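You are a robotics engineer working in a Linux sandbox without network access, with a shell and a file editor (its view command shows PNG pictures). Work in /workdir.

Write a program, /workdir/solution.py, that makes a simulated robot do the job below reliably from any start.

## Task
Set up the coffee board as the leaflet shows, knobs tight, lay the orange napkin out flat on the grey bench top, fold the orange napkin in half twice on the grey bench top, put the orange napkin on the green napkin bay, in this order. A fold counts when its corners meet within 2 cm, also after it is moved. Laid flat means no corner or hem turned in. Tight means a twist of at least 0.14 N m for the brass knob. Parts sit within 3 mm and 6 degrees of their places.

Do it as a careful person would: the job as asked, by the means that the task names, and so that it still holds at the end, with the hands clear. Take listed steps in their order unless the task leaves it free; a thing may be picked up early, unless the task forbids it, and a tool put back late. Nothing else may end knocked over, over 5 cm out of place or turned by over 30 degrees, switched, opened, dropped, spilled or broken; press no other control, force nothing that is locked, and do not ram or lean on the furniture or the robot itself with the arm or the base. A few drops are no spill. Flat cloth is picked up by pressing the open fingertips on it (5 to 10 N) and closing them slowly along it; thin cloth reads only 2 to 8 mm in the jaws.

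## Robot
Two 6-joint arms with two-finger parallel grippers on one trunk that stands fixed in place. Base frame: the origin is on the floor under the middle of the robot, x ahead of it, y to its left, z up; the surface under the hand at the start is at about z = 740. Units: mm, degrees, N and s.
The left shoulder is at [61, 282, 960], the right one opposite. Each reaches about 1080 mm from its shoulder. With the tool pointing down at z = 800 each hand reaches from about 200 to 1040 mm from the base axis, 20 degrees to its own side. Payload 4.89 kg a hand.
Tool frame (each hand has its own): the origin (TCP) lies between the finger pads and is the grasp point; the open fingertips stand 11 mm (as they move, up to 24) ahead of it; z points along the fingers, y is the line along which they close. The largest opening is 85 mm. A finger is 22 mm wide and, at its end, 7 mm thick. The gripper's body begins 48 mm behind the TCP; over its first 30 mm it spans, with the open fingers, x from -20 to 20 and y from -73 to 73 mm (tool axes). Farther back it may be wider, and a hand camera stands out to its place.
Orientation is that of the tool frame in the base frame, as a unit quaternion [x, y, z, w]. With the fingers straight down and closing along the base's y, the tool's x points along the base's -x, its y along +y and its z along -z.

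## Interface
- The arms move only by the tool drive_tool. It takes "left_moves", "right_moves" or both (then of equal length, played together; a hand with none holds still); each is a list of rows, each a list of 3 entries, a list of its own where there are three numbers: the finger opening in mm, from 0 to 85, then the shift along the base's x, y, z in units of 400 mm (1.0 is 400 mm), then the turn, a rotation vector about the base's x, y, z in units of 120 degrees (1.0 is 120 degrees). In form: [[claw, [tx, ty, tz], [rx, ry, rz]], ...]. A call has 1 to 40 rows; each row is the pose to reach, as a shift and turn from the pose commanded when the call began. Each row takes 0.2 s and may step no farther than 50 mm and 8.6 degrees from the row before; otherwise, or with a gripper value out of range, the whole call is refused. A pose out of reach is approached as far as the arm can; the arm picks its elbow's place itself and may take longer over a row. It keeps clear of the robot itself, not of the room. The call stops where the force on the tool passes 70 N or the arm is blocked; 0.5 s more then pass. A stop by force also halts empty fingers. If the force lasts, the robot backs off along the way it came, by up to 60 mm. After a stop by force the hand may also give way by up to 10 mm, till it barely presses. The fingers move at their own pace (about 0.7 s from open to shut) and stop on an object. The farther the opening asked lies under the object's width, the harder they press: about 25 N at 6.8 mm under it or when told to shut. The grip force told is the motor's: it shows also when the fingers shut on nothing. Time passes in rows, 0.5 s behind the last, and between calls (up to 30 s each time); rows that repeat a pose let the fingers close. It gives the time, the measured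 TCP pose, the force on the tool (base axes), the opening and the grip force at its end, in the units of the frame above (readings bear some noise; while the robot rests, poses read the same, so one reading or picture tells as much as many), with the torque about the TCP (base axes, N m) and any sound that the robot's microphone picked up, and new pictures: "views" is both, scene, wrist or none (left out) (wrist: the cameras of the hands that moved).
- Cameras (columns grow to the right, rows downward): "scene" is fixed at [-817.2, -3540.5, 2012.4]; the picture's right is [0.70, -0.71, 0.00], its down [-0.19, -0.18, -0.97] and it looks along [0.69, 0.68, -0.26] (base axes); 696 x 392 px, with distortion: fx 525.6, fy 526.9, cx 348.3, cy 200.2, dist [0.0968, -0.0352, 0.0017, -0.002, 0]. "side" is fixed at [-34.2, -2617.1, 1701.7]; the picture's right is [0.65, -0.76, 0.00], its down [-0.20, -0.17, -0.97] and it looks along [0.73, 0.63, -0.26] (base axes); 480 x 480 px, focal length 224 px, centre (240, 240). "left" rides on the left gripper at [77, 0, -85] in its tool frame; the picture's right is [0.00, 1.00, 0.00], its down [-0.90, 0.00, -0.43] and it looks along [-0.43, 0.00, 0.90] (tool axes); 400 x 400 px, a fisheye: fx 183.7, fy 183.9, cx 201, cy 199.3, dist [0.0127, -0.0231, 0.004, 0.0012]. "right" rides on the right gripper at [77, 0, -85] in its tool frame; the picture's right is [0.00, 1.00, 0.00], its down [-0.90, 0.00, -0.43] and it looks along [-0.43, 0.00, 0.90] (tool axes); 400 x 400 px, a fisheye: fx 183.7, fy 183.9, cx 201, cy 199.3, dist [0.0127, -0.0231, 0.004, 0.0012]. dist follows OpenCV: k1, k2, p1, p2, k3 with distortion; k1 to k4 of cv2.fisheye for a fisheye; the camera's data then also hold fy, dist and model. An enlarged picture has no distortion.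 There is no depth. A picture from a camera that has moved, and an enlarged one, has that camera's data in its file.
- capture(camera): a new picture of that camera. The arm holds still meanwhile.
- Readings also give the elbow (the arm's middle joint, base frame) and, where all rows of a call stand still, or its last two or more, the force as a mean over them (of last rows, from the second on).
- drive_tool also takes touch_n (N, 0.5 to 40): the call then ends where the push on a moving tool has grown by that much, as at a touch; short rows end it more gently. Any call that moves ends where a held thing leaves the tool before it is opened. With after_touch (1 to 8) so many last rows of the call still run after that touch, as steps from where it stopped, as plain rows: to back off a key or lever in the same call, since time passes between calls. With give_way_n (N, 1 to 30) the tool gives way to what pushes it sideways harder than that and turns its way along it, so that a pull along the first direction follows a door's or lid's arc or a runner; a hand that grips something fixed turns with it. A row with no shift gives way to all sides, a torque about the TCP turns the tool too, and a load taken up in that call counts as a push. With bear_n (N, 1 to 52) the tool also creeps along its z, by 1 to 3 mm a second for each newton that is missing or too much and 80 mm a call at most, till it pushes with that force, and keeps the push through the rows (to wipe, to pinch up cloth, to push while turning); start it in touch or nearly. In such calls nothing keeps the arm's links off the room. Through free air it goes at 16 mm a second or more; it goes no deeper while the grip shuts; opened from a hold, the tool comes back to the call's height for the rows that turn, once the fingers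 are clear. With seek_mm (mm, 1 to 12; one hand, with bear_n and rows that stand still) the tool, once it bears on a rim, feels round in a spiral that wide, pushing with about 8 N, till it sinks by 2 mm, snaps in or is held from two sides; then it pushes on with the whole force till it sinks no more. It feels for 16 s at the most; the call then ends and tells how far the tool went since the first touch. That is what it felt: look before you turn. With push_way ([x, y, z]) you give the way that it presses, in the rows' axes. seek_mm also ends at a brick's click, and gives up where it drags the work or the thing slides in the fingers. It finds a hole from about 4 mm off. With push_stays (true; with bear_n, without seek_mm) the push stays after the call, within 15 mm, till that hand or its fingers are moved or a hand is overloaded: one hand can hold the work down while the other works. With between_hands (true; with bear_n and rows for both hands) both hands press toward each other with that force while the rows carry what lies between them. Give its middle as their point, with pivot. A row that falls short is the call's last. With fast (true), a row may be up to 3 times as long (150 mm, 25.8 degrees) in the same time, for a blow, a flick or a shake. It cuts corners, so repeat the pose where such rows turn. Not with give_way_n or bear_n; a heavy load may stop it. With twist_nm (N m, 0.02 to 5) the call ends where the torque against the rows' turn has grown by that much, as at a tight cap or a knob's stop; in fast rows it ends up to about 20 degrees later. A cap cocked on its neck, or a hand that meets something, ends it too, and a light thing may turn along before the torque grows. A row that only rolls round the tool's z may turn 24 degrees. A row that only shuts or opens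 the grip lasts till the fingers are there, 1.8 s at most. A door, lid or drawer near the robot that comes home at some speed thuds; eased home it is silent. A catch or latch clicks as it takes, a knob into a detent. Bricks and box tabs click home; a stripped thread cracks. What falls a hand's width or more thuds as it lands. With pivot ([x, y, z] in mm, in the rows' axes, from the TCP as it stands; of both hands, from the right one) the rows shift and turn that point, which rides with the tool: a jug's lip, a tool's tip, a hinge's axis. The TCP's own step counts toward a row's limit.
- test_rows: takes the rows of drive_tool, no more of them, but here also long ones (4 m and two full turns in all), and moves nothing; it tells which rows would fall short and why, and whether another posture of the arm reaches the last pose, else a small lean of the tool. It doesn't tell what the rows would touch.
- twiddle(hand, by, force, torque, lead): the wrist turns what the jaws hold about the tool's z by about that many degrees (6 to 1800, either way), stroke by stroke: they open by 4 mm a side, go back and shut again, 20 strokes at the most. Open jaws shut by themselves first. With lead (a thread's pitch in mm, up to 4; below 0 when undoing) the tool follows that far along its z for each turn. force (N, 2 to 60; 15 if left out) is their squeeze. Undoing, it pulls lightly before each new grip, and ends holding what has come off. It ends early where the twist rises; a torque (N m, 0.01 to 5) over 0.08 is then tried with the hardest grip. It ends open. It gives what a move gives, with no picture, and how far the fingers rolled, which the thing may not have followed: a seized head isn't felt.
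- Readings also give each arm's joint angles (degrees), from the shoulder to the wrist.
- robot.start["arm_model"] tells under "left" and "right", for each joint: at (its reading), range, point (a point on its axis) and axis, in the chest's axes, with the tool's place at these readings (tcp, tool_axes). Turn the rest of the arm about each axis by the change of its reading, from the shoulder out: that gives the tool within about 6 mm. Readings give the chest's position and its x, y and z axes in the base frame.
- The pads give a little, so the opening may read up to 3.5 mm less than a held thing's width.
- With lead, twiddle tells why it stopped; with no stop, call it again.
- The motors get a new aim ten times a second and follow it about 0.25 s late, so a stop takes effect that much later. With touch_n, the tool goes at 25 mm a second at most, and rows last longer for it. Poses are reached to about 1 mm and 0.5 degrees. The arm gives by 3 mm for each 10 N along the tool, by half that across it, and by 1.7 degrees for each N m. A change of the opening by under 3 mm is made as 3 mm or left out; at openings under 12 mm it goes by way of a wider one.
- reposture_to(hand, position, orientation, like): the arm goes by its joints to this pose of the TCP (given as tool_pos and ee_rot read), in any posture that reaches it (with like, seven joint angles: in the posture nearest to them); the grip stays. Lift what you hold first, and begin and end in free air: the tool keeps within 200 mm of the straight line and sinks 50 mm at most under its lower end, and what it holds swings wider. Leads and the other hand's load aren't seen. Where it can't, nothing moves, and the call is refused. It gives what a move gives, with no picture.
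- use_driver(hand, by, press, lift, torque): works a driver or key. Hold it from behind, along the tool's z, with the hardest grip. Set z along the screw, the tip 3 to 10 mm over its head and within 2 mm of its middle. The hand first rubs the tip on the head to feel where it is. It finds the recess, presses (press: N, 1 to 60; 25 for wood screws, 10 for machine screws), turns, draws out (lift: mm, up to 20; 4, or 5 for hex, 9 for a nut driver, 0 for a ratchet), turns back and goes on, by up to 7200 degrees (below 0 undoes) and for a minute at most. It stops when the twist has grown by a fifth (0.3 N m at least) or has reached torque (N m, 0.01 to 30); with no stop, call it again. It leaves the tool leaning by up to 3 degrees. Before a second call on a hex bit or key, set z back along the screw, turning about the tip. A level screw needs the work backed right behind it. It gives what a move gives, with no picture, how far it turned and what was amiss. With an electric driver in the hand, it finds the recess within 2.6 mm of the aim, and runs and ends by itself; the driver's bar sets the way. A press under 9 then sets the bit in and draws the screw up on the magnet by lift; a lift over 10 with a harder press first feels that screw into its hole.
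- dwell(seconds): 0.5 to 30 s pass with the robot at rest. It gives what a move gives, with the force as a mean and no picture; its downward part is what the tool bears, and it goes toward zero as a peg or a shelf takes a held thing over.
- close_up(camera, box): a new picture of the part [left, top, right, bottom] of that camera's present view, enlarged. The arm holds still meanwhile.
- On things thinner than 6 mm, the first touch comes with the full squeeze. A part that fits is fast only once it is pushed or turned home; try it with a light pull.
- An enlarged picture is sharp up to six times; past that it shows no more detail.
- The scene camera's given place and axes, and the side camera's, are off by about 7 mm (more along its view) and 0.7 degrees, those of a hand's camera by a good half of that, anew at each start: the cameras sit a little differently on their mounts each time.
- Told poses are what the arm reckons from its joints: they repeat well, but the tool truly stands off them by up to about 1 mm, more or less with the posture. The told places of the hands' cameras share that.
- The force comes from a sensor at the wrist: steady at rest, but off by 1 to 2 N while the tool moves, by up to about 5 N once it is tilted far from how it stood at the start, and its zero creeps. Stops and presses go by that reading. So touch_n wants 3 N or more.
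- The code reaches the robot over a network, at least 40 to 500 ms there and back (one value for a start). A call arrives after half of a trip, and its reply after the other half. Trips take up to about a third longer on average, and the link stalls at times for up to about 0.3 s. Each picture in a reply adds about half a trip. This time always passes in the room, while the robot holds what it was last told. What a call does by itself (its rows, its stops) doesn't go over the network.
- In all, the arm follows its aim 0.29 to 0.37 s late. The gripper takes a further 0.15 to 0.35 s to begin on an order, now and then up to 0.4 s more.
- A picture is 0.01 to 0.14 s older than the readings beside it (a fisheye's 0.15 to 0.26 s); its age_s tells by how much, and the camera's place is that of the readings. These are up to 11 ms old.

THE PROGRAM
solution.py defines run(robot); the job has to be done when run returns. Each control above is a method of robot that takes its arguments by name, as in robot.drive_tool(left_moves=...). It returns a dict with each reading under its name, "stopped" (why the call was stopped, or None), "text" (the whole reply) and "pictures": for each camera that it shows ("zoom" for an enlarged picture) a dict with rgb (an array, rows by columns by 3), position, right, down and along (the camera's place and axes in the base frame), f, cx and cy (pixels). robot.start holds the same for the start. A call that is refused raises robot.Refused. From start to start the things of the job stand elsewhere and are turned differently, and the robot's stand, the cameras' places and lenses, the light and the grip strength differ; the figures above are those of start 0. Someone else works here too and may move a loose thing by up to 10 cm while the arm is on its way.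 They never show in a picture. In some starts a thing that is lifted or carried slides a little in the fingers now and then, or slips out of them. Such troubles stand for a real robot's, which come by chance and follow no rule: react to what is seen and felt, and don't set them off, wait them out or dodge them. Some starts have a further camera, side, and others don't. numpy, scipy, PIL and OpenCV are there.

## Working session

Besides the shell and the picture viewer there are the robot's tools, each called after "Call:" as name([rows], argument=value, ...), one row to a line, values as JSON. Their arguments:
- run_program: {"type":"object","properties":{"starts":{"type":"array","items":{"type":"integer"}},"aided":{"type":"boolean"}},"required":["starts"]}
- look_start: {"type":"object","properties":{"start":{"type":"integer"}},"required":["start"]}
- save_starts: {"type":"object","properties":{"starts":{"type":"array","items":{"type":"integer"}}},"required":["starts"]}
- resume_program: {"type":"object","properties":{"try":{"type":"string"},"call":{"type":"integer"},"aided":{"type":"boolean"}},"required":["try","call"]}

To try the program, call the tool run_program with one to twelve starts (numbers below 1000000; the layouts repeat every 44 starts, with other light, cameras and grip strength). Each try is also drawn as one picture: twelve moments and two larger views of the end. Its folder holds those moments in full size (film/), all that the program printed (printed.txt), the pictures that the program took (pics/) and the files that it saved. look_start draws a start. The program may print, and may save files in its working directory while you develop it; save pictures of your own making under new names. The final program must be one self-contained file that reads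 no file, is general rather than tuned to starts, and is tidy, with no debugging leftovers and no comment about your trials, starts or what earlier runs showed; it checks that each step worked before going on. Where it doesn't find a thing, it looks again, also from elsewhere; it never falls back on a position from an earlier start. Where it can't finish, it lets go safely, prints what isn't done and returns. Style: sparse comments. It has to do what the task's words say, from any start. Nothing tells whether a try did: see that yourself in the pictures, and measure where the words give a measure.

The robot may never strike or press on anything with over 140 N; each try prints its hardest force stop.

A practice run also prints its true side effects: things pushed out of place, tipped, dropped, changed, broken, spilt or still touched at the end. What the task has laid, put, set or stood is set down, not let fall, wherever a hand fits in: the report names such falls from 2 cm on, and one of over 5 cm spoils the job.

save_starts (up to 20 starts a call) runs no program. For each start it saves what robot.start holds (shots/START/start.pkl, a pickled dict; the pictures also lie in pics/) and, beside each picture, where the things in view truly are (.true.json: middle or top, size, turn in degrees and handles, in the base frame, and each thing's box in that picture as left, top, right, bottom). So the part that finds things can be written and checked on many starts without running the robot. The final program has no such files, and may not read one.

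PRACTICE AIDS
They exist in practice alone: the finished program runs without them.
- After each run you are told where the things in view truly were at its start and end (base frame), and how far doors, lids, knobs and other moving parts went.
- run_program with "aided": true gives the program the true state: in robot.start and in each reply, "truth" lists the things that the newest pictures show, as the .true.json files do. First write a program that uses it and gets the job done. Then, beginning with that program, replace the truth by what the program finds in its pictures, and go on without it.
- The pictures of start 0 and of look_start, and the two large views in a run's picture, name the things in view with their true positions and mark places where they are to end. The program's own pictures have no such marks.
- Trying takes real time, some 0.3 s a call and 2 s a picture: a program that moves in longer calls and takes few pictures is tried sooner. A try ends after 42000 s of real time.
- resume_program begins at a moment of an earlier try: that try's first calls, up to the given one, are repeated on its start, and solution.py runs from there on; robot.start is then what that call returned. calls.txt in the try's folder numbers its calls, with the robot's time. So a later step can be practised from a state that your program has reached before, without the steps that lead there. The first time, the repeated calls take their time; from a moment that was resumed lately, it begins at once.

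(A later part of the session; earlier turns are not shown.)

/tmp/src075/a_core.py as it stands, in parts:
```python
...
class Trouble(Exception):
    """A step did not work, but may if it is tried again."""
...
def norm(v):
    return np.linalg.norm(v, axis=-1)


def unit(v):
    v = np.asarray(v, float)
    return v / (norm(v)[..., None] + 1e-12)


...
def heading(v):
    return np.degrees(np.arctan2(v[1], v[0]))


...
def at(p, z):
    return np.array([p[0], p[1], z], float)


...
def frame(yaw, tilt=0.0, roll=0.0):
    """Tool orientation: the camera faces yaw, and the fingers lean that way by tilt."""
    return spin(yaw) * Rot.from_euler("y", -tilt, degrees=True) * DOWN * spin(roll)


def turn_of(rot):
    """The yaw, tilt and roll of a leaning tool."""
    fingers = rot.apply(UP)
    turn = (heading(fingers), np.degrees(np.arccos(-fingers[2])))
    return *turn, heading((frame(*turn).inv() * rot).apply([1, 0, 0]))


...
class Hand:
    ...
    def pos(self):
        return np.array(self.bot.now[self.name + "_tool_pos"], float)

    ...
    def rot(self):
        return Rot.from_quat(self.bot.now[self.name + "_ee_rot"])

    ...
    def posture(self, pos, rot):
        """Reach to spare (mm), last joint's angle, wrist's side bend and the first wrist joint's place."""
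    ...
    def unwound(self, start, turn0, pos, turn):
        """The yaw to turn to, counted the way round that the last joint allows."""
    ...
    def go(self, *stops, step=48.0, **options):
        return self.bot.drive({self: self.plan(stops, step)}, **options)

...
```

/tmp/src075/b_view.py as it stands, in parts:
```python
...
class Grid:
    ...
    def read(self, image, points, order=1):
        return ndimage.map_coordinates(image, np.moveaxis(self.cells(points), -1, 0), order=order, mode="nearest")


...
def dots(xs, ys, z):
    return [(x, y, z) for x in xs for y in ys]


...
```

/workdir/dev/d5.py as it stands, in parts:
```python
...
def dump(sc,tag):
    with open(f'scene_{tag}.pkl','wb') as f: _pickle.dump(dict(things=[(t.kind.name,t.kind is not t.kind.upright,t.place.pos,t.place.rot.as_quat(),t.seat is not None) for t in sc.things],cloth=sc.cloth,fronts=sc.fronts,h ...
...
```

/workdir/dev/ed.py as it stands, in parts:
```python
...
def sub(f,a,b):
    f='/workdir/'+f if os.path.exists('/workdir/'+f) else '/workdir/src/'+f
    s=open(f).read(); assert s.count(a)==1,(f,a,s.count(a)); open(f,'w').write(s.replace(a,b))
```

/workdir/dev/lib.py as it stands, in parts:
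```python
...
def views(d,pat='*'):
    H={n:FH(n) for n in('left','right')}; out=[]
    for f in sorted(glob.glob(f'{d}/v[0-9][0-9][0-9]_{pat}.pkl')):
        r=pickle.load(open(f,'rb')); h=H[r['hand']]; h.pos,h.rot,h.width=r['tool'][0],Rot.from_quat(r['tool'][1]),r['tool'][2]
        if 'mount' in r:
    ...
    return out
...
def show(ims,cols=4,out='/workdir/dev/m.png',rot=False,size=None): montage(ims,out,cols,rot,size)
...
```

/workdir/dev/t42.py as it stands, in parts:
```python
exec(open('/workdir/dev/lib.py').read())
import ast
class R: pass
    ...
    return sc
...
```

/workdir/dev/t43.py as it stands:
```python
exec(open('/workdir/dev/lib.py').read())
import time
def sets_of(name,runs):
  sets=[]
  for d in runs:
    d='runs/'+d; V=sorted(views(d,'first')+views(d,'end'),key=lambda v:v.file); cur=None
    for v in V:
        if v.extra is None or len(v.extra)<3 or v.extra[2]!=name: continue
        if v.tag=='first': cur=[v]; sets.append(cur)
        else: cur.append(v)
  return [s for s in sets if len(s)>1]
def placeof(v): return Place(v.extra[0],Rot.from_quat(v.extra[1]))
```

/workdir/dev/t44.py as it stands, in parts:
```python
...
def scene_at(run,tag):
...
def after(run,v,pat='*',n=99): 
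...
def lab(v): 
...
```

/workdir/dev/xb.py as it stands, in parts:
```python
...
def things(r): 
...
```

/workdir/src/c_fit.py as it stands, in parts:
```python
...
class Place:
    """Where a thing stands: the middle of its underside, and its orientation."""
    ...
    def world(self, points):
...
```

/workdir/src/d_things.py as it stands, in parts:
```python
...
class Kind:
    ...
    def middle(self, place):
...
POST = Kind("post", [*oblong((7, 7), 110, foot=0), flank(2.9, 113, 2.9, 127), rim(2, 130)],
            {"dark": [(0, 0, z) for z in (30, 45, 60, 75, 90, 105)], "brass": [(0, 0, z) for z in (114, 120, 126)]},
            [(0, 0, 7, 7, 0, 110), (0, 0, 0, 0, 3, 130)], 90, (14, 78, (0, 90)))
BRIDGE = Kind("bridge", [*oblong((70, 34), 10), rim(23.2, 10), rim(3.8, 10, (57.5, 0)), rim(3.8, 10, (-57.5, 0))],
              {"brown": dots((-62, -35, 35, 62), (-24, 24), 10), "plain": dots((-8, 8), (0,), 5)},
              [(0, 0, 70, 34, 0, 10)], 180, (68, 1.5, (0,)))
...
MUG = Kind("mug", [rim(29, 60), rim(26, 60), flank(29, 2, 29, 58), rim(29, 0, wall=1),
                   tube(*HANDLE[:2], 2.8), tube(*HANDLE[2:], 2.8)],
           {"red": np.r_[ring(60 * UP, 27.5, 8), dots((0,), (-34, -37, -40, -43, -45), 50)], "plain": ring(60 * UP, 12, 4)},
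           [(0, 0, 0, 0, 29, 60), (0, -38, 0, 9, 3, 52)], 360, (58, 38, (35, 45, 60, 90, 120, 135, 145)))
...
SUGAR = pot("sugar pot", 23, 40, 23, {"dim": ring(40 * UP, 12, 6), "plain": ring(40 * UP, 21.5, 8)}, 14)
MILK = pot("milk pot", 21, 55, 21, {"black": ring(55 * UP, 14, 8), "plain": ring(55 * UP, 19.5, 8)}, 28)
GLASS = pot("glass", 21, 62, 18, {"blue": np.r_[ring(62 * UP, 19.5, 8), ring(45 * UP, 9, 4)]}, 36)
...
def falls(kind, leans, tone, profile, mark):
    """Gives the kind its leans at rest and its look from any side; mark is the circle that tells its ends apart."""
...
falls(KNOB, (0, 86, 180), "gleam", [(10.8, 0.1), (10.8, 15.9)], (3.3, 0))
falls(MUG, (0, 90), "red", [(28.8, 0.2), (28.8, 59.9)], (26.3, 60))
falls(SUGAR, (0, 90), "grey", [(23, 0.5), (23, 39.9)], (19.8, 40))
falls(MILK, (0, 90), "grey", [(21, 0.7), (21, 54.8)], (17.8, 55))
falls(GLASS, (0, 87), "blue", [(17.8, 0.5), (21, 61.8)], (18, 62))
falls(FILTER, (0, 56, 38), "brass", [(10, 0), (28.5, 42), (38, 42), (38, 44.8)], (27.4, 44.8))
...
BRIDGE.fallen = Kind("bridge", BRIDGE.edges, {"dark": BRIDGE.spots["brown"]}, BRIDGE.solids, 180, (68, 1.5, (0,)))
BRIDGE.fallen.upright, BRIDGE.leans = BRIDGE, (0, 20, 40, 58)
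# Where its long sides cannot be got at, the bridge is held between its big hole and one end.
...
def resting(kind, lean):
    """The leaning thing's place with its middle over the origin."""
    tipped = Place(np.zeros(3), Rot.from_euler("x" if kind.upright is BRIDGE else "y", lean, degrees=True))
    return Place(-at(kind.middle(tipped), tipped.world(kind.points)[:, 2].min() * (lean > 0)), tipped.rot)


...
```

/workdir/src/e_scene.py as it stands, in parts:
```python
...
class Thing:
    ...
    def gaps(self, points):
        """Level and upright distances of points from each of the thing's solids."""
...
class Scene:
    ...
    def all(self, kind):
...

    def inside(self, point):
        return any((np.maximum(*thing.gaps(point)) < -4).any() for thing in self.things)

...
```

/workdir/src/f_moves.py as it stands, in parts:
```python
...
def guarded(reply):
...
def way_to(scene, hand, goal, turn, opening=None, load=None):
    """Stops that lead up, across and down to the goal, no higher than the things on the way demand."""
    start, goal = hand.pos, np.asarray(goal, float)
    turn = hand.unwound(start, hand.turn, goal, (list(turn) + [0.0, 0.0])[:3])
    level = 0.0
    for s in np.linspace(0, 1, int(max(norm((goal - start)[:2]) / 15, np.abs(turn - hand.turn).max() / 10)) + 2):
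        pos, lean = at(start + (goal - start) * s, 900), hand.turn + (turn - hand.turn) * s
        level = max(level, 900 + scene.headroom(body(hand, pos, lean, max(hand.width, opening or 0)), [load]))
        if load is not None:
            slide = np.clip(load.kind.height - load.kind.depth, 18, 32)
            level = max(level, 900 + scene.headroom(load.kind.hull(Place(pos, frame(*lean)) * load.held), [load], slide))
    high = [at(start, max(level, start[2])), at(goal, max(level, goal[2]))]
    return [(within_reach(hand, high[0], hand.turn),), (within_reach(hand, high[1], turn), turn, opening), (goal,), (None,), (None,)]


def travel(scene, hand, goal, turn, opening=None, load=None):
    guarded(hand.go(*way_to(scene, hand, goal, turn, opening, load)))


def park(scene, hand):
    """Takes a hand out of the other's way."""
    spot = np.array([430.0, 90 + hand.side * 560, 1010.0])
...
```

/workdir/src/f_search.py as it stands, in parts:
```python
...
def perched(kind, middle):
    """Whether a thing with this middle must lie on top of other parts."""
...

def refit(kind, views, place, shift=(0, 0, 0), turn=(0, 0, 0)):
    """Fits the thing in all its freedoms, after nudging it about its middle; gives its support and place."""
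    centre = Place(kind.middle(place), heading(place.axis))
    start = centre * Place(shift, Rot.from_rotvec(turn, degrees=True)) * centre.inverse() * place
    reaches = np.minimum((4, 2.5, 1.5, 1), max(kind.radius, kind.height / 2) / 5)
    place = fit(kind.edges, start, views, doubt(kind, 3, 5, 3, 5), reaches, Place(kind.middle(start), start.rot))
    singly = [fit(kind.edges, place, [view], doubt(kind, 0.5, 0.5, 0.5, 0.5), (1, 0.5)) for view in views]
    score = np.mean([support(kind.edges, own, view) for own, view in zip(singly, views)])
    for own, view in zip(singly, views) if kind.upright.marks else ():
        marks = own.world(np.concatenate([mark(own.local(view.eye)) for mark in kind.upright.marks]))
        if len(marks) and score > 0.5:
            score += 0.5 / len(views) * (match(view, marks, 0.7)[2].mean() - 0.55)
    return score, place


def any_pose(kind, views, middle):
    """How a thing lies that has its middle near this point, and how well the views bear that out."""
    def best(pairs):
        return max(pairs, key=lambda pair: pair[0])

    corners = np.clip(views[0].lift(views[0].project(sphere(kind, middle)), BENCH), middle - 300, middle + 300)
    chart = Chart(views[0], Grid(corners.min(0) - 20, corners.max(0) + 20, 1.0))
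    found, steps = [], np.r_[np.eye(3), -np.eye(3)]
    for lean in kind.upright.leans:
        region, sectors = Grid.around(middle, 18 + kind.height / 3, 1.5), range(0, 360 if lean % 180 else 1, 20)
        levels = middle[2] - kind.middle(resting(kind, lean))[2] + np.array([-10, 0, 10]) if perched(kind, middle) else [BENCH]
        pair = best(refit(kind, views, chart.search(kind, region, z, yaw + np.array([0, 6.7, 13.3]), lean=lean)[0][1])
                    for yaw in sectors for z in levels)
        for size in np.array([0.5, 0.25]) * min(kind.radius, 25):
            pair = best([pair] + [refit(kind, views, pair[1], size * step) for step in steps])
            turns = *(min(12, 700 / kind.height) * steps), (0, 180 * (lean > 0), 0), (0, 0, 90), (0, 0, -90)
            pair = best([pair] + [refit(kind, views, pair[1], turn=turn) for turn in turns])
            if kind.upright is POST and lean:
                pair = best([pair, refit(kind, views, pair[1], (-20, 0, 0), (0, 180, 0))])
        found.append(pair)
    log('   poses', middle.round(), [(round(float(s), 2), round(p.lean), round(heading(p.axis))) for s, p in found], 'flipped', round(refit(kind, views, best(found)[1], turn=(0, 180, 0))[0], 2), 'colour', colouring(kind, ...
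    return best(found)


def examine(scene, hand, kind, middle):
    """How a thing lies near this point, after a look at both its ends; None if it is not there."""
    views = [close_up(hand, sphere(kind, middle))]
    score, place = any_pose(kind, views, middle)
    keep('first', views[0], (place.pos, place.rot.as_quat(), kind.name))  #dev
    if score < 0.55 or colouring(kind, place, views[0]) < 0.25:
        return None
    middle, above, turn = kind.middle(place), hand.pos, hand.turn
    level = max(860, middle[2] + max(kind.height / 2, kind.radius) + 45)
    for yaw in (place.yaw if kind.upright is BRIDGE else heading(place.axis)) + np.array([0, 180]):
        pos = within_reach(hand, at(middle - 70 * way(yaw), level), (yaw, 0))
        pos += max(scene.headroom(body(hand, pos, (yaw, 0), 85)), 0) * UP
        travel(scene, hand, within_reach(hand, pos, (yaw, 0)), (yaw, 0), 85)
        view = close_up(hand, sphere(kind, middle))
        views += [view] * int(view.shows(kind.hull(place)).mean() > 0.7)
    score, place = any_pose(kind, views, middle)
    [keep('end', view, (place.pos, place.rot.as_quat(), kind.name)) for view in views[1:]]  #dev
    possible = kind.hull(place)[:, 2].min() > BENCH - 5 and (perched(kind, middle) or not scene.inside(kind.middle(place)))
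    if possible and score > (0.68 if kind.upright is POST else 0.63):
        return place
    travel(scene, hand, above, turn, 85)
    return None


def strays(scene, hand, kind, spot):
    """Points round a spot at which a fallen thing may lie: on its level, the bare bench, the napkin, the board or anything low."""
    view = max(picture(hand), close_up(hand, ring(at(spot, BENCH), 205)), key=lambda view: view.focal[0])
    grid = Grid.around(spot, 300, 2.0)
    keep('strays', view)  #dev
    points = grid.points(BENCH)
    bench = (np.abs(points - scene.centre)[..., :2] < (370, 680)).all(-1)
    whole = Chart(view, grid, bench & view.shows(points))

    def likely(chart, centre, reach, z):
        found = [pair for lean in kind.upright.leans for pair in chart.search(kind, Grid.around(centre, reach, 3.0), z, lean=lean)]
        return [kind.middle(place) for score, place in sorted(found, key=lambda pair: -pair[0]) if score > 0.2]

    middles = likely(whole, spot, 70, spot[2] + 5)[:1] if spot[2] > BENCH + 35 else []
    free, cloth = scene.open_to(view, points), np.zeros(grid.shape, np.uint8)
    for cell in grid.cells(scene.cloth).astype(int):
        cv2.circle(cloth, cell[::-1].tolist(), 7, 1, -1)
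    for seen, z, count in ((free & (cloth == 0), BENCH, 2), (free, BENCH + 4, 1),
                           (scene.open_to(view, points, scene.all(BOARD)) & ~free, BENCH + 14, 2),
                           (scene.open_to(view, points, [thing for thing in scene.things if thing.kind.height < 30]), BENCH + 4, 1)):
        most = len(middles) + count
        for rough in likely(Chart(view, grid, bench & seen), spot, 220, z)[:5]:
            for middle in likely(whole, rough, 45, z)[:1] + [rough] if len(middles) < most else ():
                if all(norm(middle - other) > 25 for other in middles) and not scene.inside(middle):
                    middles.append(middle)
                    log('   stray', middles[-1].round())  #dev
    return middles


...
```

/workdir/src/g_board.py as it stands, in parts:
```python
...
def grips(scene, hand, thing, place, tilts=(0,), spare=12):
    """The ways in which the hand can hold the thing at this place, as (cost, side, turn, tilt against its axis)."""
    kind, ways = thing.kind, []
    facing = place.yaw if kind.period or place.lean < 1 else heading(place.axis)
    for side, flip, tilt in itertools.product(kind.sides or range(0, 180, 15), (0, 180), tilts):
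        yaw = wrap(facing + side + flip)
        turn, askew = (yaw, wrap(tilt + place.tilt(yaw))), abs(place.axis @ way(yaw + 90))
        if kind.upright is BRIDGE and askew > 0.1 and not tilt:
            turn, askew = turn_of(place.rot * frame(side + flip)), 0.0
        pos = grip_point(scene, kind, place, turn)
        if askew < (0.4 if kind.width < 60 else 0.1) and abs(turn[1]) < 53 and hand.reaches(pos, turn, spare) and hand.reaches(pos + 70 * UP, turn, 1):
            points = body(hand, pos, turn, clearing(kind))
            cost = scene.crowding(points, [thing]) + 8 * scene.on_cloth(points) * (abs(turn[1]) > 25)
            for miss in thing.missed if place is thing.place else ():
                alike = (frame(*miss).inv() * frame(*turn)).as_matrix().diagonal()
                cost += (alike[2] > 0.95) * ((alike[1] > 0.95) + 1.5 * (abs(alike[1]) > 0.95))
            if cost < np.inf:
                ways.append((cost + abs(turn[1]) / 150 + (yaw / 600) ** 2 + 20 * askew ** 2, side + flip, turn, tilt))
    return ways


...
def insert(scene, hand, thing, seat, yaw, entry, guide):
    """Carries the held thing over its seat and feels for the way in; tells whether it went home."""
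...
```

```bash
cd /workdir; grep -n -A28 "DROP mug" runs/083_start102/log.txt | cut -c1-330 | head -40; echo; grep -n -A32 "DROP post" runs/083_start103/log.txt | cut -c1-200 | head -40; cat src/c_fit.py | sed -n '/^def match/,$p'
```

```text
49:DROP mug 13 [761.3 236.7 846.2] 106 207.4
50- trouble the held thing left the tool 50.0 [761.3 236.7 846.2] [{'name': 'enamel mug', 'centre': [735.0, 252.0, 780.0], 'size': [58.0, 79.0, 60.0], 'yaw': -111.0, 'tilt': 64, 'foot_top_z': [724.0, 835.0]}]
51-   handle 260.0 0.15 0.11
52-   check mug [761.67 235.73 748.  ] -103.6 0.17 0.0
53-   handle 274.0 0.08 0.08
54-   check mug [760.73 236.77 748.  ] -86.8 0.15 0.11
55-   handle 8.0 0.1 0.1
56-   check mug [760.84 235.76 748.  ] 1.4 0.17 0.0
57-  call 113 222.1 v 42
58-refind mug
59-   handle 0.0 0.05 0.03
60-   stray [749. 247. 783.]
61-   stray [746. 295. 783.]
62-   poses [749. 247. 783.] [(0.48, 9, 157), (0.48, 93, -48)] flipped 0.44 colour 1.0
63-   poses [746. 295. 783.] [(0.33, 8, 172), (0.64, 89, -138)] flipped 0.57 colour 0.94
64-   poses [752. 246. 762.] [(0.26, 14, 60), (0.33, 89, -48)] flipped 0.32 colour 1.0
65-   stray [750. 250. 783.]
66-   stray [786. 247. 783.]
67-   stray [708. 232. 773.]
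68-   poses [750. 250. 783.] [(0.59, 7, 26), (0.59, 90, 132)] flipped 0.57 colour 0.78
69-   poses [747. 247. 769.] [(0.31, 8, -9), (0.4, 91, -47)] flipped 0.37 colour 0.74
70-   poses [786. 247. 783.] [(0.35, 4, 162), (0.47, 91, -44)] flipped 0.46 colour 0.75
71-   poses [708. 232. 773.] [(0.4, 5, -68), (0.59, 90, 132)] flipped 0.57 colour 0.77
72-   poses [747. 247. 769.] [(0.31, 10, -87), (0.4, 90, -47)] flipped 0.38 colour 0.87
73-   handle 2.0 0.25 0.08
74-   check mug [559.4   52.45 740.  ] 2.3 0.13 0.05
75-   handle 14.0 0.11 0.06
76-   check mug [536.58  13.14 740.  ] 18.5 0.15 0.08
77-   stray [752. 250. 783.]

27:DROP post 12 [808.9 378.8 901. ] 67 128.8
28- trouble the held thing left the tool 6.0 [808.9 378.8 901. ] [{'name': 'stand post', 'centre': [822.0, 331.0, 813.0], 'size': [14.0, 14.0, 130.0], 'yaw': -11.0, 'tilt': 1, 'foot_top_z': [748.0, 87
29-   check post [813.13 379.35 748.  ] -89.7 0.22 0.0
30-   check post [812.15 378.06 748.  ] -89.7 0.31 0.0
31-   check post [809.41 383.68 748.  ] -96.1 0.39 0.66
32-  call 74 144.6 v 38
33-refind post
34-   check post holder [863.42 -49.39 740.  ] 78.8 0.79 0.83
35-   check post [864.23 -22.54 746.  ] 87.1 0.15 0.0
36-   check post [923.41 154.43 740.  ] 43.6 0.23 1.0
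37-   check post [845.24  13.25 740.  ] -1.8 0.19 0.62
38-   check post [925.04 140.15 740.  ] -1.4 0.24 0.0
39-   check post [700.92 147.36 740.  ] -1.8 0.22 0.39
40-   stray [853. 525. 774.]
41-   stray [856. 549. 761.]
42-   stray [763. 120. 751.]
43-   stray [808. 165. 764.]
44-   poses [853. 525. 774.] [(0.28, 8, -63), (0.5, 95, 90), (0.42, 78, 93)] flipped 0.41 colour 0.86
45-   poses [856. 549. 761.] [(0.41, 13, -139), (0.62, 91, 180), (0.7, 87, -1)] flipped 0.55 colour 0.06
46-   poses [763. 120. 751.] [(0.33, 7, 29), (0.5, 92, -166), (0.71, 78, -76)] flipped 0.46 colour 0.82
47-   poses [817. 133. 761.] [(0.2, 15, -79), (0.43, 90, 13), (0.47, 97, 103)] flipped 0.35 colour 0.83
48-   poses [808. 165. 764.] [(0.46, 5, 71), (0.47, 83, -170), (0.63, 101, -77)] flipped 0.43 colour 1.0
49-   poses [814. 147. 761.] [(0.3, 2, 136), (0.46, 96, 104), (0.42, 93, -77)] flipped 0.36 colour 0.96
50-   check post [868.51 -23.66 746.  ] 78.7 0.22 0.0
51-   check post [859.39  25.81 740.  ] -1.0 0.26 0.1
52-   check post [933.58 154.54 740.  ] -12.1 0.26 0.62
53-   stray [937. 430. 747.]
54-   stray [1150.  550.  747.]
55-   stray [1114.  538.  747.]
56-   stray [922. 412. 764.]
57-   stray [841. 349. 819.]
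58-   stray [826. 379. 819.]
59-   stray [859. 538. 809.]
def match(view, pairs, reach):
    """For each model edge point the picture's nearest strong edge, and a weight."""
    pixels, across, steps, strength, scale = edge_profiles(view, pairs, reach)
    before, here, after = strength[:, :-2], strength[:, 1:-1], strength[:, 2:]
    merit = np.sqrt(here) * (here >= before) * (here > after) * np.exp(-0.8 * (steps[1:-1] / steps[-1]) ** 2)
    pick = np.arange(len(pairs)), merit.argmax(1)
    offset = steps[1:-1][pick[1]] + ((after - before) / np.maximum(2 * (2 * here - before - after), 1e-9))[pick]
    weight = np.clip(here[pick] / 0.02 - 0.3, 0, 1) * (merit[pick] > 0) * view.shows(pairs[:, 0])
    offset = np.where(weight > 0, offset, 0)
    return pixels + offset[:, None] * across, across, weight, np.abs(offset) < max(1.0, 0.4 * scale)


def support(model, place, view):
    """The share of the model's edges that the picture bears out."""
    pairs = place.world(outline(model, place, view))
    _, _, weight, near = match(view, pairs, 0.6)
    seen = view.shows(pairs[:, 0])
    return float((weight * near).sum() / max(seen.sum(), 0.5 * len(seen)))


def fit(model, place, views, slack, reaches=(3, 1.5, 0.8, 0.5), axes=None, mount=False):
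    """Pulls the model onto the edges in the views; slack is the doubt in x, y, z and the turns about them."""
    axes = axes or Place(place.pos)
    hand = views[0].hand
    slack = np.r_[slack, [3, 3, 3, 0.5, 0.5, 0.5] if mount else np.zeros(6)]
    free, change = np.flatnonzero(slack), np.zeros(12)

    def moved(change):
        for view in views if mount else ():
            view.mounted(change[6:])
        return axes * Place(change[:3], Rot.from_rotvec(change[3:6], degrees=True)) * axes.inverse() * place

    def misses(change):
        trial = moved(change)
        return np.concatenate([((view.project(trial.world(pairs[:, 0])) - found[0]) * found[1]).sum(1)
                               for view, pairs, found in zip(views, edges, matches)])

    change[6:] = hand.mount
    for reach in reaches:
        trial = moved(change)
        edges = [outline(model, trial, view) for view in views]
        matches = [match(view, trial.world(pairs), reach) for view, pairs in zip(views, edges)]
        sure = np.concatenate([found[2] for found in matches])
        width = np.concatenate([np.full(len(pairs), max(0.5, 0.3 * reach * view.focal[0] / norm(trial.pos - view.eye)))
                                for view, pairs in zip(views, edges)])
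        start = misses(change)
        slopes = np.column_stack([(misses(change + 0.01 * np.eye(12)[k]) - start) / 0.01 for k in free])
        step = np.zeros(len(free))
        for _ in range(6):
            weight = sure / (1 + ((start + slopes @ step) / width) ** 2) / (4 * width ** 2)
            step = -np.linalg.solve(slopes.T @ (slopes * weight[:, None]) + np.diag(slack[free] ** -2.0),
                                    slopes.T @ (weight * start) + change[free] / slack[free] ** 2)
        change[free] += step
    if mount:
        hand.mount = change[6:]
    return moved(change)
```

```bash
cd /workdir; cat > /tmp/c.py <<'E'
exec(open('/workdir/dev/t44.py').read())
ims=[]
for run,v in (('083_start102',42),('083_start103',38),('083_start95',85),('083_start98',86)):
    a=after(run,v,'strays',1)+after(run,v,'first',1)+after(run,v,'end',2)
    ims+=[lab(x) for x in a]
show(ims,4,size=400)
E
python3 /tmp/c.py
```

```text
(no output)
```

View /workdir/dev/m.png

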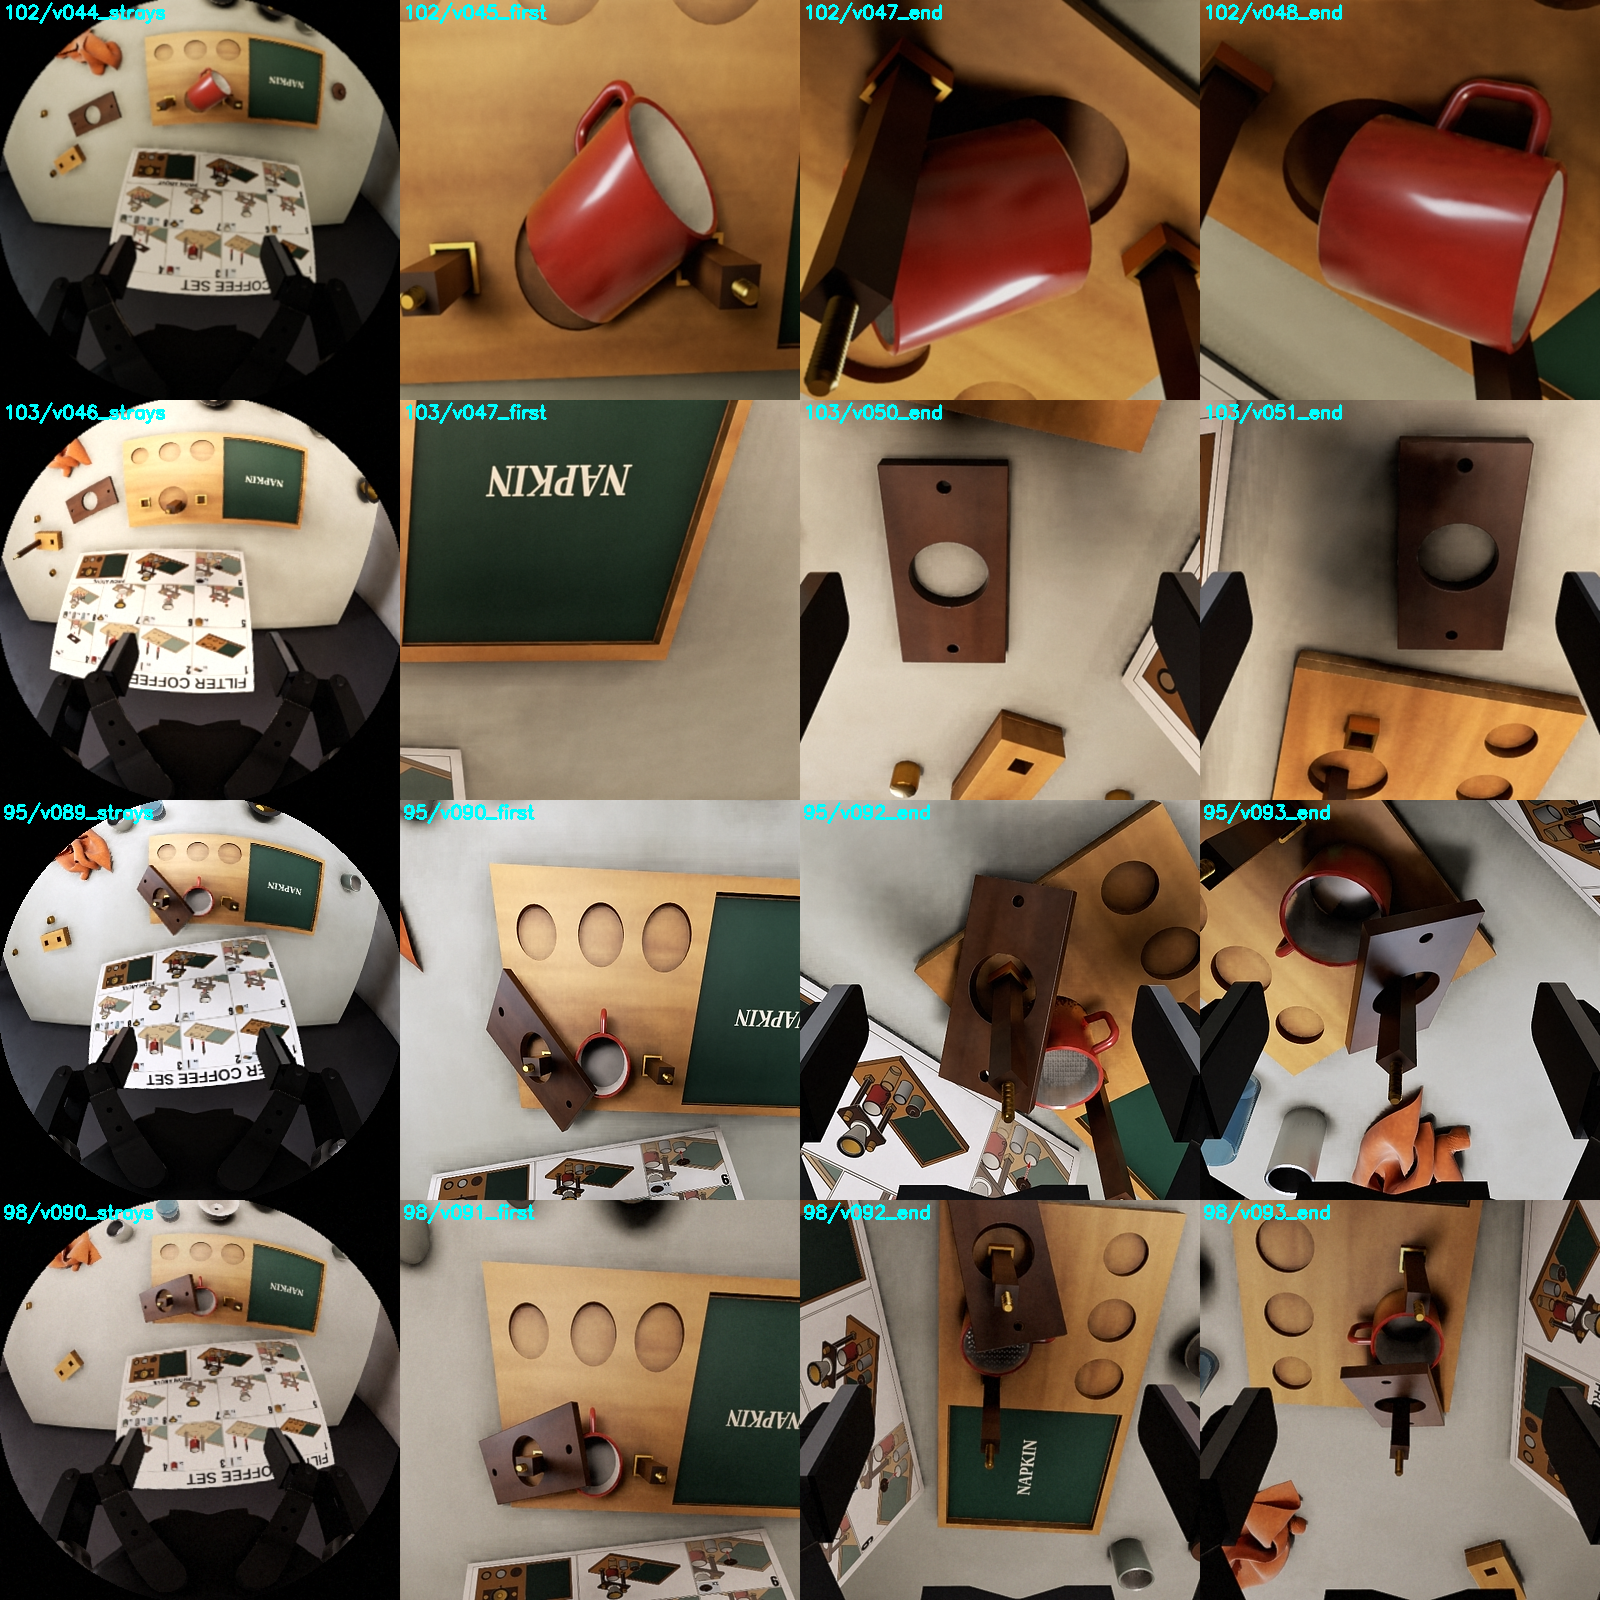

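```bash
cd /workdir; cp -r src /tmp/src083; cat dev/ed.py; python3 - <<'E'
import sys; sys.path.insert(0,'dev')
from ed import sub
sub('src/f_moves.py','''    turn = hand.unwound(start, hand.turn, goal, (list(turn) + [0.0, 0.0])[:3])
''','''    turns = np.array((list(turn) + [0.0, 0.0])[:3]) + dots((0, 10, -10), 0, 0)
    turn = hand.unwound(start, hand.turn, goal, min(turns, key=lambda turn: abs(hand.posture(goal, frame(*turn))[1]) > 171))
''')
sub('src/f_moves.py','''    guarded(hand.go(*way_to(scene, hand, goal, turn, opening, load)))
''','''    guarded(hand.go(*way_to(scene, hand, goal, turn, opening, load)))
    if norm(hand.pos - goal) > 45:
        hand.turn[0] = heading(hand.rot.apply([0, 1, 0])) - 90
        raise Trouble(f"the {hand.name} hand did not get to its place")
''')
sub('src/d_things.py','BRIDGE, (0, 20, 40, 58)','BRIDGE, (0, 20, 40, 58, -18, -36)')
sub('src/d_things.py','''    """The leaning thing's place with its middle over the origin."""
    tipped = Place(np.zeros(3), Rot.from_euler("x" if kind.upright is BRIDGE else "y", lean, degrees=True))
    return Place(-at(kind.middle(tipped), tipped.world(kind.points)[:, 2].min() * (lean > 0)), tipped.rot)''',
'''    """The leaning thing's place with its middle over the origin; the bridge leans sideways, or lengthwise for a lean below 0."""
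    tipped = Place(np.zeros(3), Rot.from_euler("x" if kind.upright is BRIDGE and lean > 0 else "y", lean, degrees=True))
    return Place(-at(kind.middle(tipped), tipped.world(kind.points)[:, 2].min() * (lean != 0)), tipped.rot)''')
sub('src/d_things.py','falls(MUG, (0, 90)','falls(MUG, (0, 90, 64)')
sub('src/d_things.py','falls(SUGAR, (0, 90)','falls(SUGAR, (0, 90, 62)')
sub('src/d_things.py','falls(MILK, (0, 90)','falls(MILK, (0, 90, 68)')
sub('src/d_things.py','falls(GLASS, (0, 87)','falls(GLASS, (0, 87, 68)')
sub('src/f_search.py','def any_pose(kind, views, middle):','def any_pose(kind, views, middle, hints=()):')
sub('src/f_search.py','found, steps = [], np.r_','found, steps = [refit(kind, views, hint) for hint in hints], np.r_')
sub('src/f_search.py','''    score, place = any_pose(kind, views, middle)
    [keep''','''    sight = unit(views[0].eye - middle)
    score, place = any_pose(kind, views, middle, [Place(place.pos + by * sight, place.rot) for by in range(-12, 13, 4)])
    [keep''')
sub('src/f_search.py','''(perched(kind, middle) or not scene.inside(kind.middle(place)))''','''not buried(scene, kind, kind.middle(place))''')
sub('src/f_search.py','''and not scene.inside(middle):''','''and not buried(scene, kind, middle):''')
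sub('src/f_search.py','''def refit(kind''','''def buried(scene, kind, middle):
    """Whether a thing with this middle would lie within another; the bridge can, with a post through its hole."""
    return scene.inside(middle, scene.all(POST) if kind.upright is BRIDGE else ()) and not perched(kind, middle)


def refit(kind''')
sub('src/e_scene.py','''    def inside(self, point):
        return any((np.maximum(*thing.gaps(point)) < -4).any() for thing in self.things)''','''    def inside(self, point, skip):
        return any((np.maximum(*thing.gaps(point)) < -4).any() for thing in self.things if thing not in skip)''')
sub('src/g_board.py','''askew > 0.1 and not tilt:
            turn, askew = turn_of(place.rot * frame(side + flip)), 0.0''','''askew > 0.1:
            turn, askew = turn_of(place.rot * frame(side + flip, tilt)), 0.0''')
E
grep -n "def dots" -A4 src/*.py; grep -n "class Place" -A48 src/b_view.py src/c_fit.py | cut -d- -f3- | head -60; cat dev/t42.py | tail -22; ls runs/083_start{95,98,102,103}/scene*; grep -A12 "DROP bridge" runs/083_start9[58]/log.txt | cut -c1-260
```

```text
import os
def sub(f,a,b):
    f='/workdir/'+f if os.path.exists('/workdir/'+f) else '/workdir/src/'+f
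    s=open(f).read(); assert s.count(a)==1,(f,a,s.count(a)); open(f,'w').write(s.replace(a,b))
src/b_view.py:158:def dots(xs, ys, z):
src/b_view.py-159-    return [(x, y, z) for x in xs for y in ys]
src/b_view.py-160-
src/b_view.py-161-
src/b_view.py-162-def ring(centre, radius, count=12):
src/c_fit.py:3:class Place:
    """Where a thing stands: the middle of its underside, and its orientation."""

    def __init__(self, pos, rot=0.0):
        self.pos, self.rot = np.array(pos, float), rot if isinstance(rot, Rot) else spin(rot)

    @property
    def yaw(self):
        return wrap(heading(self.rot.apply([0, 1, 0])) - 90)

    @property
    def axis(self):
        return self.rot.apply(UP)

    @property
    def lean(self):
        return np.degrees(np.arccos(np.clip(self.axis[2], -1, 1)))

    def tilt(self, yaw):
        """The tilt at which a hand with this yaw points from the thing's top to its foot."""
        return np.degrees(np.arctan2(-self.axis @ way(yaw), self.axis[2]))

    def world(self, points):
        return np.asarray(points, float) @ self.rot.as_matrix().T + self.pos

    def local(self, points):
        return (np.asarray(points, float) - self.pos) @ self.rot.as_matrix()

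    def __mul__(self, inner):
        return Place(self.world(inner.pos), self.rot * inner.rot)

    def inverse(self):
        return Place(self.local(np.zeros(3)), self.rot.inv())


def faced(points, along, *faces):
    """Edge points with their direction, seen wherever one of the adjoining faces is."""
    pairs = np.stack([points, points + 0.5 * unit(along)], 1)
    return lambda eye: pairs[np.any([(unit(eye - points) * face).sum(-1) > 0.08 for face in faces], 0)]


def rim(radius, z, centre=(0, 0), wall=0):
    """A level circle; with wall, only where the outer (1) or inner (-1) wall above it shows."""
    angles = np.linspace(0, 360, int(np.clip(2.2 * radius, 12, 48)), endpoint=False)
    return faced(at(centre, z) + radius * way(angles), way(angles + 90), wall * way(angles) if wall else UP)


def bar(a, b, *faces):
    a, b = np.array(a, float), np.array(b, float)
exec(open('/workdir/dev/lib.py').read())
import ast
class R: pass
def scene_from_log(run,upto='route'):
    n=int(run.split('start')[1]); r=R(); r.start=pickle.load(open(f'/workdir/shots/{n%44}/start.pkl','rb')); b=Bot(r); sc=Scene(b); K={k.name:k for k in COUNTS}
    for l in open(f'/workdir/runs/{run}/log.txt'):
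        if l.startswith(upto): break
        m=re.match(r'   check (.*?) \[(.*?)\] (\S+) (\S+) (\S+)',l)
        if m and float(m[4])>(.4 if m[1]=='leaflet' else .61) and K[m[1]] in sc.missing(): sc.things.append(Thing(K[m[1]],Place(np.array(m[2].split(),float),float(m[3]))))
        m=re.match(r'calibrated \w+ \[.*?\] \[(.*?)\] (\S+)',l)
        if m: sc.one(BOARD).place=Place(np.array(m[1].split(),float),float(m[2]))
    sc.fronts=[min((421,471,521),key=lambda f:abs(sc.one(BOARD).place.pos[0]-284-f))]
    return sc
def lying(kind,middle,lean,head):
    p=Place(np.zeros(3),head)*resting(kind,lean); return Place(p.pos+np.array(middle)-kind.middle(p),p.rot)
def showplan(p): print('  plan',p and (np.round(p[0]),np.round(p[1]),p[2].name,p[3].pos.round(),round(p[3].lean)))
runs/083_start102/scene_113.pkl
runs/083_start102/scene_199.pkl
runs/083_start102/scene_238.pkl
runs/083_start102/scene_296.pkl
runs/083_start102/scene_452.pkl
runs/083_start102/scene_lost.pkl
runs/083_start103/scene_74.pkl
runs/083_start103/scene_lost.pkl
runs/083_start95/scene_120.pkl
runs/083_start95/scene_148.pkl
runs/083_start95/scene_227.pkl
runs/083_start95/scene_69.pkl
runs/083_start95/scene_lost.pkl
runs/083_start98/scene_152.pkl
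runs/083_start98/scene_236.pkl
runs/083_start98/scene_69.pkl
runs/083_start98/scene_96.pkl
runs/083_start98/scene_lost.pkl
runs/083_start95/log.txt:DROP bridge 18 [761.9 343.2 928.3] 220 408.4
runs/083_start95/log.txt- trouble the held thing left the tool 60.0 [761.9 343.2 928.3] [{'name': 'stand bridge', 'centre': [755.0, 286.0, 787.0], 'size': [140.0, 68.0, 10.0], 'yaw': -139.0, 'tilt': 35, 'foot_top_z': [741.0, 832.0]}]
runs/083_start95/log.txt-   check bridge [755.48 349.99 858.  ] -91.4 0.29 0.5
runs/083_start95/log.txt-   check bridge [762.68 354.5  858.  ] -90.5 0.18 0.22
runs/083_start95/log.txt-   check bridge [757.11 357.88 858.  ] -90.6 0.26 0.38
runs/083_start95/log.txt-  call 227 421.2 v 85
runs/083_start95/log.txt-refind bridge
runs/083_start95/log.txt-   check bridge [828.93 431.81 740.  ] 15.3 0.17 0.59
runs/083_start95/log.txt-   check bridge [847.65 324.44 740.  ] 14.3 0.15 0.66
runs/083_start95/log.txt-   stray [773. 276. 766.]
runs/083_start95/log.txt-   stray [638. 111. 770.]
runs/083_start95/log.txt-   stray [620. 135. 770.]
runs/083_start95/log.txt-   stray [785. 384. 780.]
--
runs/083_start98/log.txt:DROP bridge 6 [798.6 300.3 928.1] 229 491.1
runs/083_start98/log.txt- trouble the held thing left the tool 60.0 [798.6 300.3 928.1] [{'name': 'stand bridge', 'centre': [796.0, 233.0, 787.0], 'size': [140.0, 68.0, 10.0], 'yaw': -74.0, 'tilt': 34, 'foot_top_z': [740.0, 834.0]}]
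runs/083_start98/log.txt-   check bridge [798.07 300.89 858.  ] -91.6 0.34 0.5
runs/083_start98/log.txt-   check bridge [798.64 300.3  858.  ] -92.9 0.21 0.0
runs/083_start98/log.txt-   check bridge [799.27 300.6  858.  ] -91.8 0.2 0.0
runs/083_start98/log.txt-  call 236 505.5 v 86
runs/083_start98/log.txt-refind bridge
runs/083_start98/log.txt-   check bridge [876.23 348.02 740.  ] 165.6 0.19 0.53
runs/083_start98/log.txt-   check bridge [878.64 371.67 740.  ] -0.4 0.21 0.75
runs/083_start98/log.txt-   stray [873. 386. 766.]
runs/083_start98/log.txt-   stray [639.  95. 770.]
runs/083_start98/log.txt-   stray [825. 323. 780.]
runs/083_start98/log.txt-   stray [810. 251. 772.]
```

```bash
cd /workdir; python3 - <<'E'
import sys; sys.path.insert(0,'dev')
from ed import sub
sub('src/f_moves.py','dots((0, 10, -10), 0, 0)','dots((0, 10, -10), (0,), 0)')
E
cat > /tmp/c.py <<'E'
exec(open('/workdir/dev/t44.py').read())
import time
run,v,tag,K={'a':('083_start102',42,113,MUG),'b':('083_start103',38,74,POST),'c':('083_start95',85,227,BRIDGE),'d':('083_start98',86,236,BRIDGE)}[sys.argv[1]]
sc=scene_at(run,tag); th=[t for t in sc.all(K) if t.seat is None][0]
if K is POST: th=max(sc.all(K),key=lambda t:t.place.pos[1])
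near=at(K.middle(th.place),th.place.pos[2]); print('near',near); sc.things.remove(th)
sv=after(run,v,'strays',1)[0]; picture=lambda h:sv; close_up=lambda h,p:sv
t=time.time(); strays(sc,None,K.fallen,near); print('t',time.time()-t)
if K is not POST:
    f=after(run,v,'first',1); e=after(run,v,'end',2)
    m={'a':(749,247,783),'c':(773,276,766),'d':(810,251,772)}[sys.argv[1]]
    if sys.argv[1]=='d': f=after(run,90,'first',1)
    s,p=any_pose(K.fallen,f,np.array(m,float)); m=K.middle(p); sight=unit(f[0].eye-m)
    s,p=any_pose(K.fallen,f+e,m,[Place(p.pos+by*sight,p.rot) for by in range(-12,13,4)]); print(s,K.middle(p),p.lean,p.yaw,buried(sc,K.fallen,K.middle(p)),'t',time.time()-t)
    pickle.dump((p.pos,p.rot.as_quat()),open(f'/tmp/pose_{sys.argv[1]}.pkl','wb'))
E
for k in a b c d; do python3 /tmp/c.py $k > /tmp/o_$k.txt 2>&1 & done; wait; tail -n 30 /tmp/o_?.txt; nproc
```

```text
==> /tmp/o_a.txt <==
near [761.7  235.93 748.  ]
   stray [743. 253. 793.]
   stray [746. 295. 783.]
t 4.100127935409546
   poses [749. 247. 783.] [(0.43, 10, 162), (0.47, 92, -48), (0.9, 65, 130)] flipped 0.59 colour 0.7777777777777778
   poses [744. 255. 786.] [(0.23, 66, 132), (0.56, 66, 131), (0.64, 65, 130), (0.64, 65, 130), (0.65, 65, 130), (0.44, 66, 130), (0.37, 66, 130), (0.24, 11, -42), (0.3, 89, -40), (0.69, 114, -50)] flipped 0.65 colour 0.8333333333333334
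0.6856417569247159 [743.16 255.56 785.82] 114.3126182821019 130.18197450899618 False t 15.166690111160278

==> /tmp/o_b.txt <==
near [814.55 379.11 748.  ]
   stray [853. 525. 774.]
   stray [856. 549. 761.]
   stray [763. 120. 751.]
   stray [808. 165. 764.]
t 6.206477642059326

==> /tmp/o_c.txt <==
near [761.99 354.69 858.  ]
   stray [773. 276. 766.]
   stray [638. 111. 770.]
   stray [614. 138. 761.]
   stray [785. 384. 780.]
   stray [749. 294. 780.]
t 7.706460237503052
   poses [773. 276. 766.] [(0.32, 18, 99), (0.49, 42, -39), (0.61, 41, -61), (0.49, 55, -56), (0.87, 34, -83), (0.52, 30, -134)] flipped 0.0 colour 0.8437843152454921
   poses [756. 285. 778.] [(0.44, 31, -83), (0.45, 31, -84), (0.48, 32, -84), (0.77, 35, -84), (0.84, 36, -84), (0.84, 36, -84), (0.84, 36, -84), (0.25, 6, 86), (0.3, 18, 121), (0.35, 39, -39), (0.33, 60, -98), (0.56, 34, -83), (0.4, 22, -136)] flipped 0.0 colour 0.8646540301186698
0.8412397741302242 [754.95 286.42 787.07] 35.69414115587781 52.261103603521974 False t 19.897830963134766

==> /tmp/o_d.txt <==
near [798.77 300.39 858.  ]
   stray [873. 386. 766.]
   stray [639. 107. 761.]
   stray [825. 323. 780.]
   stray [795. 233. 791.]
   stray [828. 269. 780.]
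   stray [813. 239. 761.]
t 6.9955153465271
   poses [810. 251. 772.] [(0.38, 21, -122), (0.54, 18, -40), (0.42, 41, -84), (0.47, 59, -15), (0.52, 22, -70), (0.93, 34, -89)] flipped 0.0 colour 0.8627844665731703
   poses [795. 232. 785.] [(0.46, 31, -90), (0.84, 34, -91), (0.84, 34, -91), (0.84, 34, -91), (0.85, 34, -91), (0.85, 34, -91), (0.85, 34, -91), (0.32, 4, 125), (0.41, 16, 166), (0.36, 38, 18), (0.39, 71, -12), (0.41, 23, -57), (0.85, 34, -91)] flipped 0.0 colour 0.8743744833128793
0.8535460826181138 [795.31 232.86 787.85] 34.21411908584475 100.98692705196311 False t 19.492655277252197
2
```

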